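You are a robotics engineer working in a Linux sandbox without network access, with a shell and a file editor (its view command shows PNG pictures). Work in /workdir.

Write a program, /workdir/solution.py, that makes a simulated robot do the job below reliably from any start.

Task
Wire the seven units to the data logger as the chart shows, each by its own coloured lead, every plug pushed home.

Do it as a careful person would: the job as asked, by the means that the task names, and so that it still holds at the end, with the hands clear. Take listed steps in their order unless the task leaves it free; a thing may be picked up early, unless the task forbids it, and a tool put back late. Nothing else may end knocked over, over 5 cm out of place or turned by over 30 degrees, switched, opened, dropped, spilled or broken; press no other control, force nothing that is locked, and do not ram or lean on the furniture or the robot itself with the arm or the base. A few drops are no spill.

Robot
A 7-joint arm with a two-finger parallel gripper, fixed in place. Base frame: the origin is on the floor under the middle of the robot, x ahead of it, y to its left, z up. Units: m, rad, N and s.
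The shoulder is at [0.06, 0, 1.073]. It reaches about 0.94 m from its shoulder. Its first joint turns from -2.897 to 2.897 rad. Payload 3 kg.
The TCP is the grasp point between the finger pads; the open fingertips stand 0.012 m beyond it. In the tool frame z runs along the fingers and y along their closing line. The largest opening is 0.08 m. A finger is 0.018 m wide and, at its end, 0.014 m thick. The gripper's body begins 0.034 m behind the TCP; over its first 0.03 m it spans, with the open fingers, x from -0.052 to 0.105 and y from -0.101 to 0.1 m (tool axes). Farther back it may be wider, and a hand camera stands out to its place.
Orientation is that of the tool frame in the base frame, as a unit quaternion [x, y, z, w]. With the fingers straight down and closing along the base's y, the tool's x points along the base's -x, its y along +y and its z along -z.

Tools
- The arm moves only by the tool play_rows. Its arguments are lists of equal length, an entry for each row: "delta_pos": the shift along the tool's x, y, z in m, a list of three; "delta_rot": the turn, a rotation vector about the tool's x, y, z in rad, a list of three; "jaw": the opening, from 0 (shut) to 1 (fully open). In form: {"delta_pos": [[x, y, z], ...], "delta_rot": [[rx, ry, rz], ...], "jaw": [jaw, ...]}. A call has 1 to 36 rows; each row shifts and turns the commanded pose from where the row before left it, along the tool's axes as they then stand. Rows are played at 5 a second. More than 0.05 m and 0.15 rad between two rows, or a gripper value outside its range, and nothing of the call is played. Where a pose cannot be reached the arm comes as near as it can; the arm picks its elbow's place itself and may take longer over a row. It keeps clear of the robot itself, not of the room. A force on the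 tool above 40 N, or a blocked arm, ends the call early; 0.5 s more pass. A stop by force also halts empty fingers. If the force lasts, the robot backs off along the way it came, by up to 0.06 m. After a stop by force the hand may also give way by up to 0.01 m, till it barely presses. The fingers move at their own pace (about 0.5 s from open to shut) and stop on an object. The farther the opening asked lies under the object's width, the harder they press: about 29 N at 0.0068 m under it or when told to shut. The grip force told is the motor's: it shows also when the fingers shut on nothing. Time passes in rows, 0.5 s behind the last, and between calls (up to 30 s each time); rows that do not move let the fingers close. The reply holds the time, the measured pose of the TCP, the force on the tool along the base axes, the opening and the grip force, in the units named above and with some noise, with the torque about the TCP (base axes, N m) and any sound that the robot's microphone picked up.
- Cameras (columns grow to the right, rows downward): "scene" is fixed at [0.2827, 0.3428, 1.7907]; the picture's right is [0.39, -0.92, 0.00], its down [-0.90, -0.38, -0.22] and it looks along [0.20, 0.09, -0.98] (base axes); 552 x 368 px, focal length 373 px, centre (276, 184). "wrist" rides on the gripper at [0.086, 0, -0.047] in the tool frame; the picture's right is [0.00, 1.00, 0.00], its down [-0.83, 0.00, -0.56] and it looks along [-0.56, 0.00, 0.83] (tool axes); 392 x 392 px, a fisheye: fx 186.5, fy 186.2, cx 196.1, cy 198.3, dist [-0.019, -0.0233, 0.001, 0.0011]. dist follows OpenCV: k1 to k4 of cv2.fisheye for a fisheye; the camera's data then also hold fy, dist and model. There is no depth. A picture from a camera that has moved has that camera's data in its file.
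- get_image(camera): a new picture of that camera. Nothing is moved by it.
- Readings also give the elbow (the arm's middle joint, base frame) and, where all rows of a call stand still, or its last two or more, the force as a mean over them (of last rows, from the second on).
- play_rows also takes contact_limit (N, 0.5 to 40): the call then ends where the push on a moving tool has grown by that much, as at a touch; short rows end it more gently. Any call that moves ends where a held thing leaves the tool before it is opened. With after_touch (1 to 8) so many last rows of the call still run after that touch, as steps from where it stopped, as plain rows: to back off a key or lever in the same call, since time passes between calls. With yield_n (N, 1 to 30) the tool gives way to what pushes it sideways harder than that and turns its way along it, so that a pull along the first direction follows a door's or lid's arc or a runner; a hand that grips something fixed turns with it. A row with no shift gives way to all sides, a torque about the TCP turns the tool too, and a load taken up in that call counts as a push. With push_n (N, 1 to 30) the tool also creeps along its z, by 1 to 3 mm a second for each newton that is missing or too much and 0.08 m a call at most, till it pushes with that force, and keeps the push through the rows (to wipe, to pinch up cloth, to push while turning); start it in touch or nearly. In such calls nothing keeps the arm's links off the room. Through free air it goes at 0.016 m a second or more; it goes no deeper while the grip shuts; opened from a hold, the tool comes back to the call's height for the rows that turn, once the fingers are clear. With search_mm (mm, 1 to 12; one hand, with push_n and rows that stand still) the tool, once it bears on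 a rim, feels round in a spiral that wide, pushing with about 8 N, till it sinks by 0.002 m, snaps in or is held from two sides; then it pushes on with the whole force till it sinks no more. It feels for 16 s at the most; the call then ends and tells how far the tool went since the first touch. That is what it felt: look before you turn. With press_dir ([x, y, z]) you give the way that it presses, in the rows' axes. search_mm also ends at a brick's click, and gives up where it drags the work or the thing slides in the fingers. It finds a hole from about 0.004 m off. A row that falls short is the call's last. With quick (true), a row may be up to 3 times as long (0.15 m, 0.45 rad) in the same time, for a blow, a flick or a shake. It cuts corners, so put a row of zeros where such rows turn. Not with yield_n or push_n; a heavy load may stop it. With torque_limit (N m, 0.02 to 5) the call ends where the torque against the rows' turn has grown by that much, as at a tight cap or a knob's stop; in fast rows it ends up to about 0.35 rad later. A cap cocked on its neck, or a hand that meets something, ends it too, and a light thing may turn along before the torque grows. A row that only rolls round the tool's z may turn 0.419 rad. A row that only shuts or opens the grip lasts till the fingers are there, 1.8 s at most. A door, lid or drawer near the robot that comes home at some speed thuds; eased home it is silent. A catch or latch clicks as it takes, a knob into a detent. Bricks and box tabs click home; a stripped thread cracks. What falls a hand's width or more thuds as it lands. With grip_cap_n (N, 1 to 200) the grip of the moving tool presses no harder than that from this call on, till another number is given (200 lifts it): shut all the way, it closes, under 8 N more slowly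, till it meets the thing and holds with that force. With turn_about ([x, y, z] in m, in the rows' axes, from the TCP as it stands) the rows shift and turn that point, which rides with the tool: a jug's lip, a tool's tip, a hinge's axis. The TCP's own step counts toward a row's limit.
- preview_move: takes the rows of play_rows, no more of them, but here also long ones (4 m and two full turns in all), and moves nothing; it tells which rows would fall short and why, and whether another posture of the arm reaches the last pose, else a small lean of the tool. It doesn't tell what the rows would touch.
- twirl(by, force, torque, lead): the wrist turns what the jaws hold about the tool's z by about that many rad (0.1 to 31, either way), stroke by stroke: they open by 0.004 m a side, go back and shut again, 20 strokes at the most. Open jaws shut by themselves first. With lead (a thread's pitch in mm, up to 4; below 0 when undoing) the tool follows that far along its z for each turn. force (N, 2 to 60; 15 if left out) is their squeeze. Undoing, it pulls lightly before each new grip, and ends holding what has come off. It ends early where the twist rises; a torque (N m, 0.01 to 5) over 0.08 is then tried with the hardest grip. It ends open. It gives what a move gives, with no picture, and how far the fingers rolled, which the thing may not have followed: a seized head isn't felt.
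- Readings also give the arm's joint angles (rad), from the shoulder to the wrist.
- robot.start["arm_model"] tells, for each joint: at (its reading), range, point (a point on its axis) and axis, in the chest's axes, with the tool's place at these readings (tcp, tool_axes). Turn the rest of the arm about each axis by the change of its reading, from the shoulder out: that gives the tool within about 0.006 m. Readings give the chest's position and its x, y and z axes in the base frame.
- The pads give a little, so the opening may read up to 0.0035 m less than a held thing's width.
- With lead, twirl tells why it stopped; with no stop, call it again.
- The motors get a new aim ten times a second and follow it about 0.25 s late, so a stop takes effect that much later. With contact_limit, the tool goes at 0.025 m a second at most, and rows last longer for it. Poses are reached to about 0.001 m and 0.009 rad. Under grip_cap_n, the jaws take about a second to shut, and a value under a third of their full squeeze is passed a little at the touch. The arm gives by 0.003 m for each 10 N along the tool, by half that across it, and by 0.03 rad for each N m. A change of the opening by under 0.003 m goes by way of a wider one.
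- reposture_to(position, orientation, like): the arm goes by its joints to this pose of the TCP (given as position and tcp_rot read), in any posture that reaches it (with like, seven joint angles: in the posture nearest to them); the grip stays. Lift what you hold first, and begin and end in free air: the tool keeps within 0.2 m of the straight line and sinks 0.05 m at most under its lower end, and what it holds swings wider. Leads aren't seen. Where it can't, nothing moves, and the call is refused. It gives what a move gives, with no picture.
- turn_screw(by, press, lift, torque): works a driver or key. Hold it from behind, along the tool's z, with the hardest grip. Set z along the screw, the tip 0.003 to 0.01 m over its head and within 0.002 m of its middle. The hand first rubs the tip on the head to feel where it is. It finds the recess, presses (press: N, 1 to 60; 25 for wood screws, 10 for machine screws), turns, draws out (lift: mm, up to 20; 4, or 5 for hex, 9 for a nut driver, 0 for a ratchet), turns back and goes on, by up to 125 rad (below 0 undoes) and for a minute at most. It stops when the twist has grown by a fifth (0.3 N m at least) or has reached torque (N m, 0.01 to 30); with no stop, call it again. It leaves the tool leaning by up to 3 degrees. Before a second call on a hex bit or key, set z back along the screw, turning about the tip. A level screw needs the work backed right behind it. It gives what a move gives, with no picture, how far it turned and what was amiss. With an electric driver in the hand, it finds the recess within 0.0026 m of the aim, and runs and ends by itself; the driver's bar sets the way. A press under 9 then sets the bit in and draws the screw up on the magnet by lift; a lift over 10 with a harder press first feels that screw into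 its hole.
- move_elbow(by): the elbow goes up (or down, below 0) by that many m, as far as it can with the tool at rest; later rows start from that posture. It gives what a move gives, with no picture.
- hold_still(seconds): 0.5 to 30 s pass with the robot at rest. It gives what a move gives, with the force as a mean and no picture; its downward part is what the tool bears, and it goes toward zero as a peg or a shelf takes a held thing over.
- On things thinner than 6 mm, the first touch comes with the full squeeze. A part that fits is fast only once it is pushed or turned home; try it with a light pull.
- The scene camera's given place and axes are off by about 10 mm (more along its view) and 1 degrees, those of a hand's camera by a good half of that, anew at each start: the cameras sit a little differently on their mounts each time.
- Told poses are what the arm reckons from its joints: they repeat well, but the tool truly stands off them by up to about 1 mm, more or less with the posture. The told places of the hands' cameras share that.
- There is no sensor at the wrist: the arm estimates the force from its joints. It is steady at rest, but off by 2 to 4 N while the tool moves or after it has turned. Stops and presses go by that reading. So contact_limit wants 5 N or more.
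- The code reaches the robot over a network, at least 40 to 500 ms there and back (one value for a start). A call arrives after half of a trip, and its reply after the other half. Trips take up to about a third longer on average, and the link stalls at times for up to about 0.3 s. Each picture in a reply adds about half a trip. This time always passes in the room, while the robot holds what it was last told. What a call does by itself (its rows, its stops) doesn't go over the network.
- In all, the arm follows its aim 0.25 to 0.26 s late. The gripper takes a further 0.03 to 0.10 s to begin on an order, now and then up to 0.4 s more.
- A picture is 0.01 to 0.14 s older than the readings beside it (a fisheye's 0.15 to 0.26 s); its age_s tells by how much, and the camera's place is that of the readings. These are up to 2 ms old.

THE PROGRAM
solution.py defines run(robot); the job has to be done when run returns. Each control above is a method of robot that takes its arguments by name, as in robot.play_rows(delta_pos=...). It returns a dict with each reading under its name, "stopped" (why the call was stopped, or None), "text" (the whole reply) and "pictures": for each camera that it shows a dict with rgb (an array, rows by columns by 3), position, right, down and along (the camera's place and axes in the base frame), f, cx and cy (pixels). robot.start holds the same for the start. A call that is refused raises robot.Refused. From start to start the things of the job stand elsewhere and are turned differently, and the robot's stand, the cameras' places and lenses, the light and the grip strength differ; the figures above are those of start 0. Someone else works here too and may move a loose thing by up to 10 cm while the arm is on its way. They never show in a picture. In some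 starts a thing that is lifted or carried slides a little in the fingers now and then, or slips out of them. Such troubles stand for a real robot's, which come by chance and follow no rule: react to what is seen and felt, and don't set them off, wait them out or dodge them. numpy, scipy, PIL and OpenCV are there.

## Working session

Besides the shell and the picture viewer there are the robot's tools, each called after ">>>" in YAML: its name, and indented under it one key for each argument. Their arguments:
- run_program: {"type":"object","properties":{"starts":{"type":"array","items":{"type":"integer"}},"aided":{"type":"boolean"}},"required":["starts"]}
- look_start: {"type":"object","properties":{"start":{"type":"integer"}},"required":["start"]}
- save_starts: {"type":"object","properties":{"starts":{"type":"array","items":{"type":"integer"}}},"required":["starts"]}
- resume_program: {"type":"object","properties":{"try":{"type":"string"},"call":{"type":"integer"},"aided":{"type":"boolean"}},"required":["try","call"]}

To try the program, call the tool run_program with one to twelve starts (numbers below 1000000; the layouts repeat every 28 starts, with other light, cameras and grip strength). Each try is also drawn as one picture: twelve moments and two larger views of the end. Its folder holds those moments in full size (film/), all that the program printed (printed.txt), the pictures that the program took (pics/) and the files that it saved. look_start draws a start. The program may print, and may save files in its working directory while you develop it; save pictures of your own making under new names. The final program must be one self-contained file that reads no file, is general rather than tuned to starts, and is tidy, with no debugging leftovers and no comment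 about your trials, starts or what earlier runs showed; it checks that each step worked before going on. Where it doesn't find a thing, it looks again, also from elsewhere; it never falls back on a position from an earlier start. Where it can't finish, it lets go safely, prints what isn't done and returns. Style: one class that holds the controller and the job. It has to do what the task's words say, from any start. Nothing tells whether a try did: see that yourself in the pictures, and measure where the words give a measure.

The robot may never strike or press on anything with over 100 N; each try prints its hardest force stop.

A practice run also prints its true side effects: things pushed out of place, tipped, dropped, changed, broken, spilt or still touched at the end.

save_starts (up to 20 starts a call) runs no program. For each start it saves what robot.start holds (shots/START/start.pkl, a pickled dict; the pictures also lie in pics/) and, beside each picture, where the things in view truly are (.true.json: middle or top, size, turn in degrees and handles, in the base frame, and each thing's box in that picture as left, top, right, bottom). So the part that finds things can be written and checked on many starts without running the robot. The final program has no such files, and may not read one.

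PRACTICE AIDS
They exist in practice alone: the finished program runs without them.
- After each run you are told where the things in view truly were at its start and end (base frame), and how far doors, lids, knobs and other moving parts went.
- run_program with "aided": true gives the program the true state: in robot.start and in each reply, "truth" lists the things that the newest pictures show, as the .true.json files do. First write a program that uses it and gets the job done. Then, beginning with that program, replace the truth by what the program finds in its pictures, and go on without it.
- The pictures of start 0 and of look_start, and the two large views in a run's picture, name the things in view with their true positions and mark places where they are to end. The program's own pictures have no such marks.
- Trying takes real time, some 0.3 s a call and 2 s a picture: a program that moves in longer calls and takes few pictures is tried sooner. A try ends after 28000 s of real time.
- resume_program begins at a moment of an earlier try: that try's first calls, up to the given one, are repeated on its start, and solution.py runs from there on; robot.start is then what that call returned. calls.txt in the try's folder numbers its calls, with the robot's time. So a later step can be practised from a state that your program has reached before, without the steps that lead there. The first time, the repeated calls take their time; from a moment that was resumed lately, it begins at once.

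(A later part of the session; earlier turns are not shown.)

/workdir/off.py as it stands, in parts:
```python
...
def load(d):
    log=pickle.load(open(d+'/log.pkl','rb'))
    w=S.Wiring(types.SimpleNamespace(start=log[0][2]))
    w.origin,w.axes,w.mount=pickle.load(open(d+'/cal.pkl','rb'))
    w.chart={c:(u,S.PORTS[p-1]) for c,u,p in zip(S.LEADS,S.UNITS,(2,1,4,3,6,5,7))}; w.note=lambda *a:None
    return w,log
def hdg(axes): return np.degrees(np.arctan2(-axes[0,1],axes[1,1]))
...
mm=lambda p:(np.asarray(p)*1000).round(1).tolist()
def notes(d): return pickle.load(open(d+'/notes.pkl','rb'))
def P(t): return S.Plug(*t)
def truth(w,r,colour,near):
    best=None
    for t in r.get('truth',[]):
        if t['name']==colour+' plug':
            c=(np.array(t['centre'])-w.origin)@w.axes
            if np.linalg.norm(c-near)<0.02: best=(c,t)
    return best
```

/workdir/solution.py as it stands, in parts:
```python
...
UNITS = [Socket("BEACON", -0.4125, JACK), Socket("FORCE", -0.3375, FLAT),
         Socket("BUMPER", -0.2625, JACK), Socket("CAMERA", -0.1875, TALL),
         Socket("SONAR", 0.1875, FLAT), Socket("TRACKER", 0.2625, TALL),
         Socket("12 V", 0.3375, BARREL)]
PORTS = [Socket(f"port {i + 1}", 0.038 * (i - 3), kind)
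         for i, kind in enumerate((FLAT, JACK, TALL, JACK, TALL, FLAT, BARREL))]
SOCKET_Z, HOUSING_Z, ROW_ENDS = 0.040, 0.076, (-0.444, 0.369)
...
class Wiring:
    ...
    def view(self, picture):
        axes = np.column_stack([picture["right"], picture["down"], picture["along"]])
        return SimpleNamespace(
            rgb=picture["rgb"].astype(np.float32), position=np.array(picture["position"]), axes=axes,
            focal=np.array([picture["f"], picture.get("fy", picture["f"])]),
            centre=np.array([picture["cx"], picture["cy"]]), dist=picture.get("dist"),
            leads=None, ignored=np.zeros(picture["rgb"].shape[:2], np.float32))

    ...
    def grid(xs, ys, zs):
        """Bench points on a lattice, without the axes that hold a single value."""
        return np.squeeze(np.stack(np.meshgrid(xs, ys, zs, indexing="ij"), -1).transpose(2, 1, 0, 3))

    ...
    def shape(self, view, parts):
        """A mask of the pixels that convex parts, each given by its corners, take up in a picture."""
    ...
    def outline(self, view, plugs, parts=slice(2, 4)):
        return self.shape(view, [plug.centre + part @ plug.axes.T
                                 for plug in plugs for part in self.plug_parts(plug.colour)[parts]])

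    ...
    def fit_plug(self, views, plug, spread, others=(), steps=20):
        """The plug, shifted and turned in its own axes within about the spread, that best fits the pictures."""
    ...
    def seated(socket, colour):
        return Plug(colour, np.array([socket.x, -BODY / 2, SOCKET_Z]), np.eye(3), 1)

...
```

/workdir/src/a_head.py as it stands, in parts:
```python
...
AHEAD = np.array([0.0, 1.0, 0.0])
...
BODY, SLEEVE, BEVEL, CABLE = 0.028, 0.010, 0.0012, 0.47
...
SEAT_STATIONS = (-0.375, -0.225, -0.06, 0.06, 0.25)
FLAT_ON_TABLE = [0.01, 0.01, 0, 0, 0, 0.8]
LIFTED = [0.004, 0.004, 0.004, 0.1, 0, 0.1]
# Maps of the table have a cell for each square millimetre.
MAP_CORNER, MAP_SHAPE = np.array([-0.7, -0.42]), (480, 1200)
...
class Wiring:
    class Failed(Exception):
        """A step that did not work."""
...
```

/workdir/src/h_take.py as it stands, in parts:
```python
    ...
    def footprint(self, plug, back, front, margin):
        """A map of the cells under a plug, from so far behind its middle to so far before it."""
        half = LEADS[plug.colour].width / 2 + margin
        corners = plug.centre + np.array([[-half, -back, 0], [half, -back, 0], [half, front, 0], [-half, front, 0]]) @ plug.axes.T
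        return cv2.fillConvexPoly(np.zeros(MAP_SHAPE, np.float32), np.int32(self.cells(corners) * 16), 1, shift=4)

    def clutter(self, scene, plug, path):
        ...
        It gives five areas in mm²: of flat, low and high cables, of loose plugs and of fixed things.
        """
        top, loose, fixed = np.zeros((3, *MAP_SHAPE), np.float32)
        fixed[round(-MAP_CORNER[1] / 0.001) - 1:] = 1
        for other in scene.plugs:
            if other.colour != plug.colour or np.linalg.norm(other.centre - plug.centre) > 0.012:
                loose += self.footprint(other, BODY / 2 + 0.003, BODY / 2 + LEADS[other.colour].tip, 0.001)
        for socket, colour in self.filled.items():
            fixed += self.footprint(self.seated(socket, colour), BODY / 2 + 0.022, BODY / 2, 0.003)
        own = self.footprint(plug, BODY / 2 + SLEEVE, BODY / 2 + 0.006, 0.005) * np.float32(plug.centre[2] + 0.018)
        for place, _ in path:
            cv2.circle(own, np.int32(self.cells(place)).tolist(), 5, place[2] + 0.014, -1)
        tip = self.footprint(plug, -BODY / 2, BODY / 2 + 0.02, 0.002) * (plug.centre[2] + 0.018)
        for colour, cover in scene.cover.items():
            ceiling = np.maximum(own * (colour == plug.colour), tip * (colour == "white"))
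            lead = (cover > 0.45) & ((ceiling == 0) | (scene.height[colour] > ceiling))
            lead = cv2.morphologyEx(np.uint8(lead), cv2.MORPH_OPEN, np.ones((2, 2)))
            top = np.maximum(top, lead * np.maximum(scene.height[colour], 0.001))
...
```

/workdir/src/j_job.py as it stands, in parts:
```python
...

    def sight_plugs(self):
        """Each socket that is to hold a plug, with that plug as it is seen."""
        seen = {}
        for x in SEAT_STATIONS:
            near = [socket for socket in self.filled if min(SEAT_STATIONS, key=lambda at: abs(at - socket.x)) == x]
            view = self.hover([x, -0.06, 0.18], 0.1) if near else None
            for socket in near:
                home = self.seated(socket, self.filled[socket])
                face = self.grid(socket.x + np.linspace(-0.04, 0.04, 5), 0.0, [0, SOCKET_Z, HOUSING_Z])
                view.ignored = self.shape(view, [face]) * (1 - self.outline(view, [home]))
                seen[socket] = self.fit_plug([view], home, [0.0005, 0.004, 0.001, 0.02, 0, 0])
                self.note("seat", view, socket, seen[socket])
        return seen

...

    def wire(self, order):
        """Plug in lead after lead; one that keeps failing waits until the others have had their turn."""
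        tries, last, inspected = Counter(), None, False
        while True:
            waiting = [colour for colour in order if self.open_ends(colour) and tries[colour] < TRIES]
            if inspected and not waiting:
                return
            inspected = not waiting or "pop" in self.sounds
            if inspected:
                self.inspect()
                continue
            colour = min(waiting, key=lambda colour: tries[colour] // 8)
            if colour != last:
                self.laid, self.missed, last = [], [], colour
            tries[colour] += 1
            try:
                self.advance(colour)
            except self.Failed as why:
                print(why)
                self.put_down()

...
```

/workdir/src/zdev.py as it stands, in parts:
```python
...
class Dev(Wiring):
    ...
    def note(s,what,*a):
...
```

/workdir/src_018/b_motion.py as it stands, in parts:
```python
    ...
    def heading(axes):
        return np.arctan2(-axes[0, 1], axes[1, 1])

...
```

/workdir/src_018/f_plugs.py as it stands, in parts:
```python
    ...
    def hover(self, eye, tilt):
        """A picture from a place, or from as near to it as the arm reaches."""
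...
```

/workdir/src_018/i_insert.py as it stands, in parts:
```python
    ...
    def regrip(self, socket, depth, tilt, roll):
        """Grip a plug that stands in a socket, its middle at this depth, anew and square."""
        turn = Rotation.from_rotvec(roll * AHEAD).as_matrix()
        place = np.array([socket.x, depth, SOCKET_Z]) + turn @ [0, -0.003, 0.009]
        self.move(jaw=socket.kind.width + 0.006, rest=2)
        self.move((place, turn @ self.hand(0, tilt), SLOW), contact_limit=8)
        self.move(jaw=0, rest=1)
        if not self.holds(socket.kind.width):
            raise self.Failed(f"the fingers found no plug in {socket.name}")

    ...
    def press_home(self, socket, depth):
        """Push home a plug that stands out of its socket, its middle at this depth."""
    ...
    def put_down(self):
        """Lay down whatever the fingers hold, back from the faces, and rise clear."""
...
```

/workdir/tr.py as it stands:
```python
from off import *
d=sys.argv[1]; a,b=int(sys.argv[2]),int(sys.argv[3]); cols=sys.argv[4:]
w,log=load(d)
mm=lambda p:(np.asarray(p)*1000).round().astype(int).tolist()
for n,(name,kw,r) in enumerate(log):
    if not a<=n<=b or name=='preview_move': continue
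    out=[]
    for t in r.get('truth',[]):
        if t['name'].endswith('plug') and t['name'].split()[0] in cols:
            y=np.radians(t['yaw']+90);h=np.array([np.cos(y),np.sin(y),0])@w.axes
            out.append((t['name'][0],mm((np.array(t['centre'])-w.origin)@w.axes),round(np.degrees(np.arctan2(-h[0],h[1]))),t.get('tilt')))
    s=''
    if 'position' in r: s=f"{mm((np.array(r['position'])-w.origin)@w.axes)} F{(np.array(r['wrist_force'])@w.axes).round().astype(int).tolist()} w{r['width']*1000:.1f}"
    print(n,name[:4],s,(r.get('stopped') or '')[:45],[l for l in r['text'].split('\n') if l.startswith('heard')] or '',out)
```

View /workdir/v/a.png

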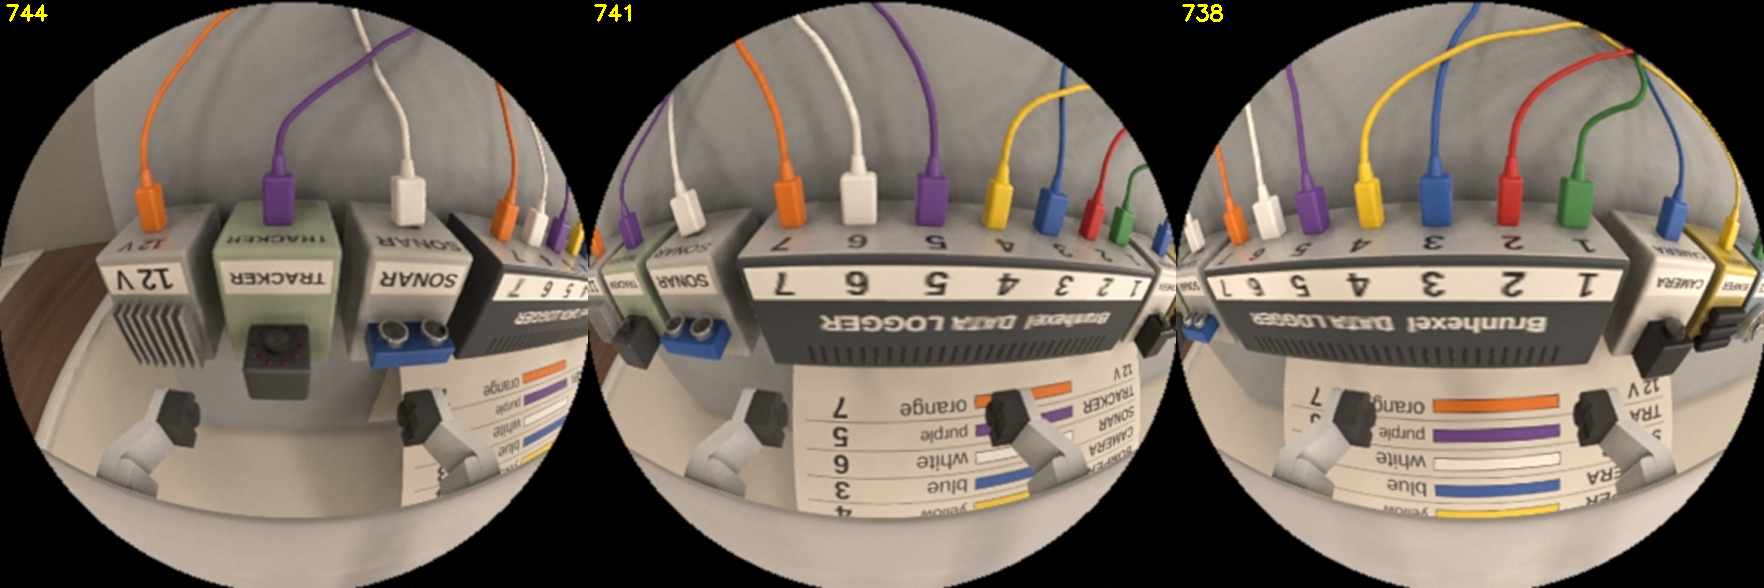

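```bash
cd /workdir && python3 tr.py runs/030_start19 300 314 red | grep -v get_ | cut -c1-260; python3 - <<'EOF'
import pickle
log=pickle.load(open('/workdir/runs/030_start19/log.pkl','rb'))
print(log[310][2]['text']); import numpy as np; print(np.round(log[310][1]['delta_pos'],3))
EOF
python3 sq.py 030_start19 218 365
```

```text
300 play [-320, -95, 139] F[5, 1, -1] w79.7   [('r', [-413, -11, 40], 0, 91), ('r', [-257, -79, 12], 34, 71)]
303 play [-253, -81, 81] F[4, 1, 0] w59.8   [('r', [-413, -11, 40], 0, 91), ('r', [-257, -79, 12], 34, 71)]
305 play [-281, -93, 79] F[4, 0, 0] w32.9   [('r', [-413, -11, 40], 0, 91), ('r', [-257, -79, 12], 34, 71)]
306 play [-253, -80, 40] F[4, 2, -1] w32.9   [('r', [-413, -11, 40], 0, 91), ('r', [-255, -79, 12], 37, 71)]
307 play [-253, -81, 24] F[0, 1, 0] w32.9   [('r', [-413, -11, 40], 0, 91), ('r', [-255, -79, 12], 36, 71)]
308 play [-253, -80, 25] F[-1, 0, 2] w10.9   [('r', [-413, -11, 40], 0, 91), ('r', [-255, -76, 9], 24, 77)]
309 play [-280, -93, 37] F[1, 2, 0] w10.9   [('r', [-413, -11, 40], 0, 91), ('r', [-282, -88, 20], 24, 77)]
310 play [-115, -64, 69] F[-12, 3, -1] w10.9 stopped in row 12: the force on the tool pass  [('r', [-413, -11, 40], 0, 91), ('r', [-116, -55, 55], 4, 94)]
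311 play [-121, -106, 38] F[-21, 9, 3] w10.9   [('r', [-413, -11, 40], 0, 91), ('r', [-122, -98, 23], 1, 89)]
312 play [-122, -105, 25] F[-20, 10, 4] w10.9   [('r', [-413, -11, 40], 0, 91), ('r', [-123, -97, 10], 1, 89)]
313 play [-130, -102, 28] F[0, 1, -2] w15.8   [('r', [-412, -11, 40], 0, 91), ('r', [-131, -86, 10], -5, 71)]
314 play [-113, -129, 83] F[-2, 2, -3] w16.1   [('r', [-412, -11, 40], 0, 91), ('r', [-119, -96, 55], 2, 54)]
time_s: 427.4
position: [0.5289, 0.4117, 0.8097]
tcp_rot: [-0.4, 0.901, 0.078, 0.151]
wrist_force: [-6.5, 10.1, -1.3]
moment: [0.17, 0.02, 0.09]
width: 0.0109
finger_force: 40.4
joint angles: [0.941, 0.592, -0.152, 2.094, 0.73, 0.161, -0.712]
elbow: [0.214, 0.1901, 1.29]
joints allow a turn about the tool's z of: [3.142, -4.363]
chest position: [-0.0003, 0.0001, 1.0729]
chest axes: [[1.0, 0.0, 0.0002], [0.0, 1.0, -0.0002], [-0.0002, 0.0002, 1.0]]
stops so far: 1, the hardest at 45 N
stopped in row 12: the force on the tool passed its limit at 45 N (the readings are from after the stop); the commanded pose is now the measured one
[[-0.    -0.    -0.004]
 [-0.001 -0.    -0.017]
 [-0.001 -0.    -0.017]
 [ 0.009 -0.028 -0.   ]
 [ 0.007 -0.028 -0.   ]
 [ 0.005 -0.029 -0.   ]
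 [ 0.004 -0.029 -0.   ]
 [ 0.002 -0.029  0.   ]
 [ 0.    -0.029  0.   ]
 [-0.001 -0.029  0.001]
 [-0.015  0.     0.005]
 [-0.015  0.     0.005]
 [ 0.003  0.     0.008]
 [ 0.003  0.     0.008]
 [ 0.003  0.     0.008]
 [ 0.     0.     0.   ]
 [ 0.     0.     0.   ]]
```

View /workdir/v/a.png

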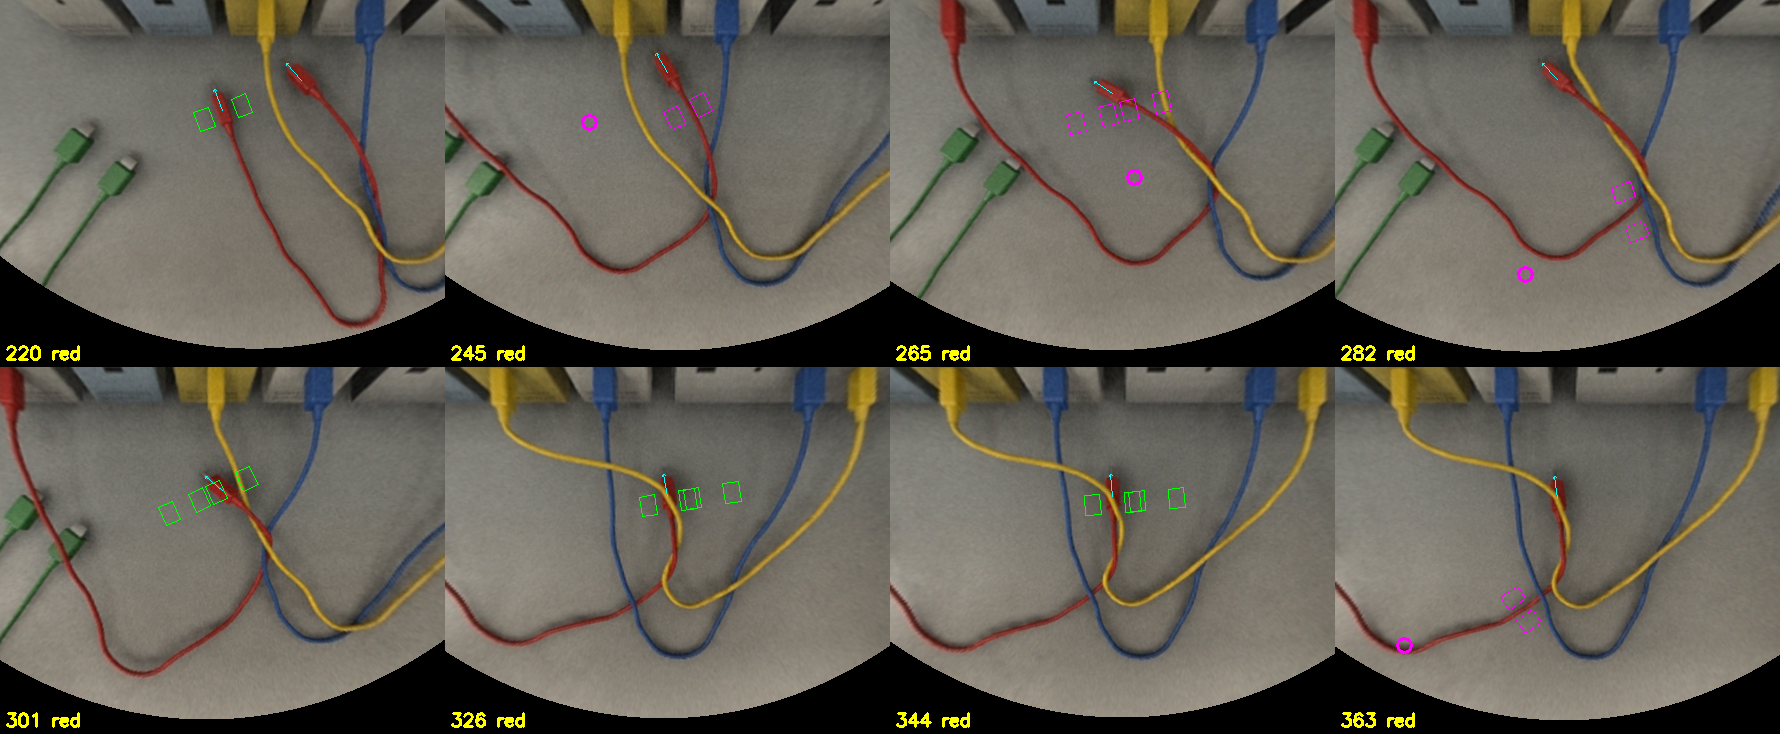

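```bash
cd /workdir && cat > t38.py <<'EOF'
from off import *
from solution import *
import glob,os
from multiprocessing import Pool
def one(d):
    w,log=load(d); out=[]
    for what,n,a,pose,filled in notes(d):
        if what!='seat': continue
        v=w.view(log[a[0]][2]['pictures']['wrist']); socket=[s for s in UNITS+PORTS if s.name==a[1][0]][0]; old=P(a[2])
        home=w.seated(socket,old.colour)
        face = w.grid(socket.x + np.linspace(-0.04, 0.04, 5), 0.0, [0, SOCKET_Z, HOUSING_Z])
        v.ignored = w.shape(v, [face]) * (1 - w.outline(v, [home]))
        new=w.fit_plug([v],old,[0.002,0.001,0,0,0,0.1])
        t=truth(w,log[a[0]][2],old.colour,home.centre)
        if t:
            y=np.radians(t[1]['yaw']+90);h=np.array([np.cos(y),np.sin(y),0])@w.axes
            t=(mm(t[0]-home.centre),round(np.degrees(np.arctan2(-h[0],h[1]))),t[1].get('tilt'))
        out.append((d[5:],socket.name,round(float(old.match),2),mm(old.centre-home.centre),round(float(new.match),2),mm(new.centre-home.centre),round(float(hdg(new.axes)),1),t))
    return out
ds=[os.path.dirname(p) for p in sorted(glob.glob('runs/*/notes.pkl')) if int(p[5:8]) in (*range(16,19),30)]
with Pool(2) as p: R=sum(p.map(one,ds),[])
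pickle.dump(R,open('v/seat.pkl','wb'))
print(len(R)); H=np.array([r[6] for r in R]); print(np.percentile(np.abs(H),[50,90,99]))
for r in R:
    if r[2]<0.86 or abs(r[6])>3 or (r[7] and (abs(r[7][1])>2 or abs(r[7][2]-90)>3 or r[7][0][1]<-1.3)): print(r)
EOF
python3 t38.py
```

```text
288
[ 1.25   2.5   17.172]
('016_start11', 'port 4', 0.96, [0.2, 0.6, -0.5], 0.96, [0.3, 0.7, -0.5], -1.6, ([-0.0, 3.0, -1.8], -155, 90))
('016_start11', 'SONAR', 0.96, [-0.9, -0.6, 0.5], 0.97, [-1.0, -0.6, 0.5], -0.4, ([1.3, -0.3, 0.2], 0, 85))
('016_start29', 'BEACON', 0.94, [0.4, 1.2, -1.0], 0.93, [0.5, 1.7, -1.0], -1.3, ([0.5, 2.7, 0.7], 180, 90))
('016_start29', 'port 1', 0.91, [-1.0, 0.6, -1.2], 0.9, [-1.6, 0.8, -1.2], 3.1, ([-0.3, 0.3, 0.7], 0, 90))
('016_start29', 'port 2', 0.96, [-0.4, 0.3, -0.8], 0.95, [-0.4, 0.4, -0.8], -0.2, ([0.6, 2.4, 0.7], 180, 90))
('016_start33', 'FORCE', 0.97, [0.1, 1.0, -1.2], 0.97, [0.2, 1.1, -1.2], -0.7, ([1.0, -1.4, -1.5], 0, 91))
('016_start33', 'port 1', 0.93, [-1.6, 0.5, 0.2], 0.94, [-1.9, 0.7, 0.2], 0.1, ([0.3, -2.2, 0.5], 0, 85))
('016_start33', 'port 6', 0.98, [-0.6, -0.8, -1.1], 0.99, [-0.7, -0.8, -1.1], 0.9, ([0.5, -1.6, -1.5], 0, 90))
('016_start33', 'SONAR', 0.95, [-1.1, -1.0, -0.3], 0.94, [-1.4, -1.0, -0.3], 1.0, ([0.7, -1.6, -1.5], 0, 90))
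('016_start34', 'SONAR', -0.5, [-0.2, 12.5, -1.0], -0.64, [-7.1, 20.0, -1.0], 13.6, None)
('016_start34', 'port 6', -0.48, [0.4, 1.0, -4.5], -0.48, [6.5, 1.5, -4.6], -16.6, None)
('016_start34', '12 V', 0.88, [-0.9, 1.3, -2.7], 0.96, [-0.6, 1.1, -2.7], -4.3, None)
('016_start34', 'BEACON', 0.9, [-0.1, 0.8, -1.3], 0.9, [-0.2, 0.9, -1.3], 0.1, ([-0.3, 1.7, -1.4], -179, 90))
('016_start35', 'port 6', 0.97, [-0.3, -2.0, -1.0], 0.98, [-0.3, -2.0, -1.0], 0.3, ([-0.6, 0.1, 1.2], -1, 85))
('016_start35', '12 V', 0.9, [0.5, 0.7, 0.2], 0.92, [0.9, 1.0, 0.2], -4.1, None)
('017_start12', 'TRACKER', 0.93, [0.8, 0.6, -0.7], 0.93, [1.0, 0.6, -0.7], -3.1, None)
('017_start13', 'port 7', 0.72, [0.4, 0.9, -0.4], 0.73, [0.6, 1.1, -0.4], -0.9, None)
('017_start13', 'port 6', -0.5, [0.7, 1.5, -4.6], -0.5, [9.9, 8.2, -4.8], -21.0, None)
('017_start13', 'SONAR', 0.67, [0.3, -2.2, -1.1], 0.7, [0.2, -2.3, -1.1], 3.5, ([1.2, -2.1, -0.6], -176, 88))
('017_start62', 'port 1', 0.88, [-1.4, 0.6, -1.5], 0.9, [-2.3, 1.0, -1.5], 3.8, ([1.3, -0.6, -1.4], 0, 90))
('017_start62', 'port 6', 0.98, [-0.5, -0.4, -1.1], 0.98, [-0.5, -0.4, -1.1], -0.2, ([1.5, -1.5, -1.4], 0, 91))
('018_start15', 'port 6', -0.5, [2.2, 11.7, 0.3], -0.5, [17.3, 15.6, 0.3], -28.1, None)
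('018_start40', '12 V', 0.92, [0.3, -0.0, 0.3], 0.94, [0.7, 0.2, 0.3], -3.4, None)
('030_start16', 'port 1', 0.91, [-0.7, 0.2, -1.4], 0.93, [-1.2, 0.3, -1.4], 3.0, ([-0.2, -0.8, -2.1], 0, 95))
('030_start16', 'SONAR', 0.65, [1.4, -1.3, -3.2], 0.98, [1.2, -1.5, -3.2], 8.7, ([2.4, -2.3, -2.1], 9, 94))
('030_start20', 'port 4', -0.5, [1.2, 22.3, 2.3], -0.5, [9.4, 22.5, 2.3], -13.9, None)
('030_start21', 'port 3', -0.5, [1.7, 18.3, 0.6], -0.5, [14.3, 18.9, 0.6], -21.6, None)
('030_start21', 'SONAR', 0.97, [-0.2, -1.3, -0.9], 0.97, [-0.2, -1.3, -0.9], 0.2, ([1.3, -1.4, -0.5], 0, 90))
```

```bash
cd /workdir && python3 - <<'EOF'
p='src/j_job.py'; s=open(p).read()
a=s.index("    def sight_plugs(self):"); b=s.index("    def wire(self, order):")
s=s[:a]+'''    def sight_plugs(self, sockets):
        """Each of these sockets with its plug as it is seen."""
        seen = {}
        for x in SEAT_STATIONS:
            near = [socket for socket in sockets if min(SEAT_STATIONS, key=lambda at: abs(at - socket.x)) == x]
            view = self.hover([x, -0.06, 0.18], 0.1) if near else None
            for socket in near:
                home = self.seated(socket, self.filled[socket])
                face = self.grid(socket.x + np.linspace(-0.04, 0.04, 5), 0.0, [0, SOCKET_Z, HOUSING_Z])
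                view.ignored = self.shape(view, [face]) * (1 - self.outline(view, [home]))
                seen[socket] = self.fit_plug([view], self.fit_plug([view], home, IN_SOCKET), COCKED)
                self.note("seat", view, socket, seen[socket])
        return seen

    def inspect(self):
        """Look at the plugs in their sockets: push home those that stand out, strike off those that are gone."""
        self.sounds, doubtful = [], list(self.filled)
        for _ in range(3):
            seen, doubtful = self.sight_plugs(doubtful), []
            for socket, plug in seen.items():
                try:
                    if plug.match < 0.3:
                        raise self.Failed(f"the {plug.colour} plug has come out of {socket.name}")
                    if plug.centre[1] < -BODY / 2 - 0.0025 or abs(self.heading(plug.axes)) > 0.1:
                        self.press_home(socket, plug.centre[1])
                        doubtful.append(socket)
                except self.Failed as why:
                    print(why)
                    self.put_down()
                    del self.filled[socket]
                    self.lying.append(plug._replace(centre=self.seated(socket, plug.colour).centre - 0.06 * AHEAD))

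'''+s[b:]
s=s.replace("""            if inspected and not waiting:
                return
""","""            if inspected and not waiting and "pop" not in self.sounds:
                return
""")
open(p,'w').write(s)
p='src/a_head.py'; s=open(p).read()
s=s.replace("""FLAT_ON_TABLE = [0.01, 0.01, 0, 0, 0, 0.8]
LIFTED = [0.004, 0.004, 0.004, 0.1, 0, 0.1]
""","""# How far a plug may be shifted and turned, in its own axes, from where it is thought to be.
FLAT_ON_TABLE, LIFTED = [0.01, 0.01, 0, 0, 0, 0.8], [0.004, 0.004, 0.004, 0.1, 0, 0.1]
IN_SOCKET, COCKED = [0.0005, 0.004, 0.001, 0.02, 0, 0], [0.002, 0.001, 0, 0, 0, 0.1]
""")
open(p,'w').write(s)
p='src/i_insert.py'; s=open(p).read()
s=s.replace("socket.kind.width + 0.006","socket.kind.width + 0.009")
open(p,'w').write(s)
p='src/h_take.py'; s=open(p).read()
s=s.replace("""            fixed += self.footprint(self.seated(socket, colour), BODY / 2 + 0.022, BODY / 2, 0.003)
""","""            # At the height of the sockets the fingers are wider than at their tips.
            fixed += self.footprint(self.seated(socket, colour), BODY / 2 + 0.022, BODY / 2, 0.003)
            fixed += self.footprint(self.seated(socket, colour), BODY / 2 + 0.004, BODY / 2, 0.012)
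""")
open(p,'w').write(s)
EOF
./mk.sh x2; python3 sq.py 030_start20 160 340; cp v/a.png v/b.png; python3 sq.py 030_start21 214 400;  python3 tr.py runs/030_start20 274 284 blue yellow | grep -v get_ | cut -c1-260;  python3 tr.py runs/030_start21 309 321 blue yellow | grep -v get_ | cut -c1-260
```

```text
275 play [-98, -163, 80] F[0, 1, 0] w60.1   [('y', [-262, -14, 39], 2, 90), ('y', [0, -11, 39], 0, 91), ('b', [-187, -12, 39], 0, 90), ('b', [-163, -125, 6], 81, 89)]
277 play [-97, -162, 69] F[0, 0, 0] w11.2   [('y', [-262, -14, 39], 2, 90), ('y', [0, -11, 39], 0, 91), ('b', [-187, -12, 39], 0, 90), ('b', [-163, -125, 6], 81, 89)]
278 play [-97, -163, 30] F[-1, 1, 0] w11.2   [('y', [-262, -14, 39], 2, 90), ('y', [0, -11, 39], 0, 91), ('b', [-187, -12, 39], 0, 90), ('b', [-163, -125, 6], 81, 89)]
279 play [-97, -162, 14] F[2, 0, -1] w11.2   [('y', [-262, -14, 39], 1, 90), ('y', [0, -11, 39], 0, 91), ('b', [-187, -12, 39], 0, 90), ('b', [-163, -125, 6], 81, 89)]
280 play [-97, -162, 14] F[1, -2, -1] w3.1   [('y', [-262, -14, 39], 1, 90), ('y', [0, -11, 39], 0, 91), ('b', [-187, -12, 39], 0, 90), ('b', [-163, -125, 6], 83, 89)]
281 play [-97, -163, 17] F[1, 0, -1] w3.1   [('y', [-262, -14, 39], 1, 90), ('y', [0, -11, 39], 0, 91), ('b', [-187, -12, 39], 0, 90), ('b', [-162, -124, 6], 83, 89)]
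282 play [-122, -270, 29] F[1, 0, -1] w3.1  ['heard: pop'] [('y', [-262, -14, 39], 2, 91), ('y', [-2, -177, 5], -21, 90), ('b', [-187, -12, 39], 0, 90), ('b', [-185, -226, 13], 78, 75)]
283 play [-123, -270, 29] F[1, 0, -1] w50.2   [('y', [-262, -14, 39], 2, 91), ('y', [-4, -201, 5], -34, 90), ('b', [-187, -12, 39], 0, 90), ('b', [-207, -237, 12], 87, 67)]
284 play [-122, -277, 89] F[1, 0, -2] w50.2   [('y', [-262, -14, 39], 1, 90), ('y', [4, -241, 5], -64, 90), ('b', [-187, -12, 39], 0, 90), ('b', [-226, -207, 6], 115, 90)]
310 play [-61, -100, 79] F[-1, -1, 0] w60.0   [('y', [-262, -12, 39], 0, 90), ('y', [-36, -48, 5], -25, 90), ('b', [-187, -13, 39], 0, 89), ('b', [-37, -12, 39], 0, 90)]
312 play [-88, -87, 67] F[-1, 0, 1] w11.0   [('y', [-262, -12, 39], 0, 90), ('y', [-36, -48, 5], -25, 90), ('b', [-187, -13, 39], 0, 89), ('b', [-37, -12, 39], 0, 90)]
313 play [-60, -99, 29] F[-2, 1, 0] w11.0   [('y', [-262, -12, 39], 0, 90), ('y', [-36, -48, 5], -25, 90), ('b', [-187, -13, 39], 0, 89), ('b', [-37, -12, 39], 0, 90)]
314 play [-61, -99, 13] F[1, -1, 1] w11.0   [('y', [-262, -12, 39], 0, 90), ('y', [-36, -48, 5], -25, 90), ('b', [-187, -13, 39], 0, 89), ('b', [-37, -12, 39], 0, 90)]
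315 play [-61, -99, 13] F[1, -1, 0] w2.5   [('y', [-262, -12, 39], 0, 90), ('y', [-36, -48, 5], -26, 90), ('b', [-187, -13, 39], 0, 89), ('b', [-37, -12, 39], 0, 90)]
316 play [-88, -87, 17] F[1, -1, 0] w2.5   [('y', [-262, -12, 39], 0, 90), ('y', [-62, -36, 6], -28, 86), ('b', [-187, -13, 39], 0, 90), ('b', [-37, -12, 39], 0, 90)]
317 play [-20, -178, 30] F[-2, 3, 0] w2.5   [('y', [-262, -12, 39], 0, 90), ('y', [4, -128, 9], -24, 72), ('b', [-187, -13, 39], 0, 90), ('b', [-37, -13, 39], 2, 90)]
318 play [-21, -176, 31] F[-3, 9, 1] w49.3   [('y', [-262, -12, 39], 0, 90), ('y', [75, -95, 5], -63, 90), ('b', [-187, -13, 39], 0, 90), ('b', [-33, -15, 38], 10, 92)]
319 play [-20, -186, 89] F[0, -1, 0] w50.3  ['heard: pop'] [('y', [-262, -12, 39], 0, 90), ('y', [106, -78, 5], -78, 90), ('b', [-187, -13, 39], 0, 90), ('b', [-25, -60, 8], 33, 80)]
321 play [-225, 31, 141] F[2, 0, 0] w80.0   [('y', [-262, -12, 39], 0, 90), ('y', [110, -76, 5], -78, 90), ('b', [-187, -13, 39], 1, 90), ('b', [6, -76, 6], -23, 90)]
```

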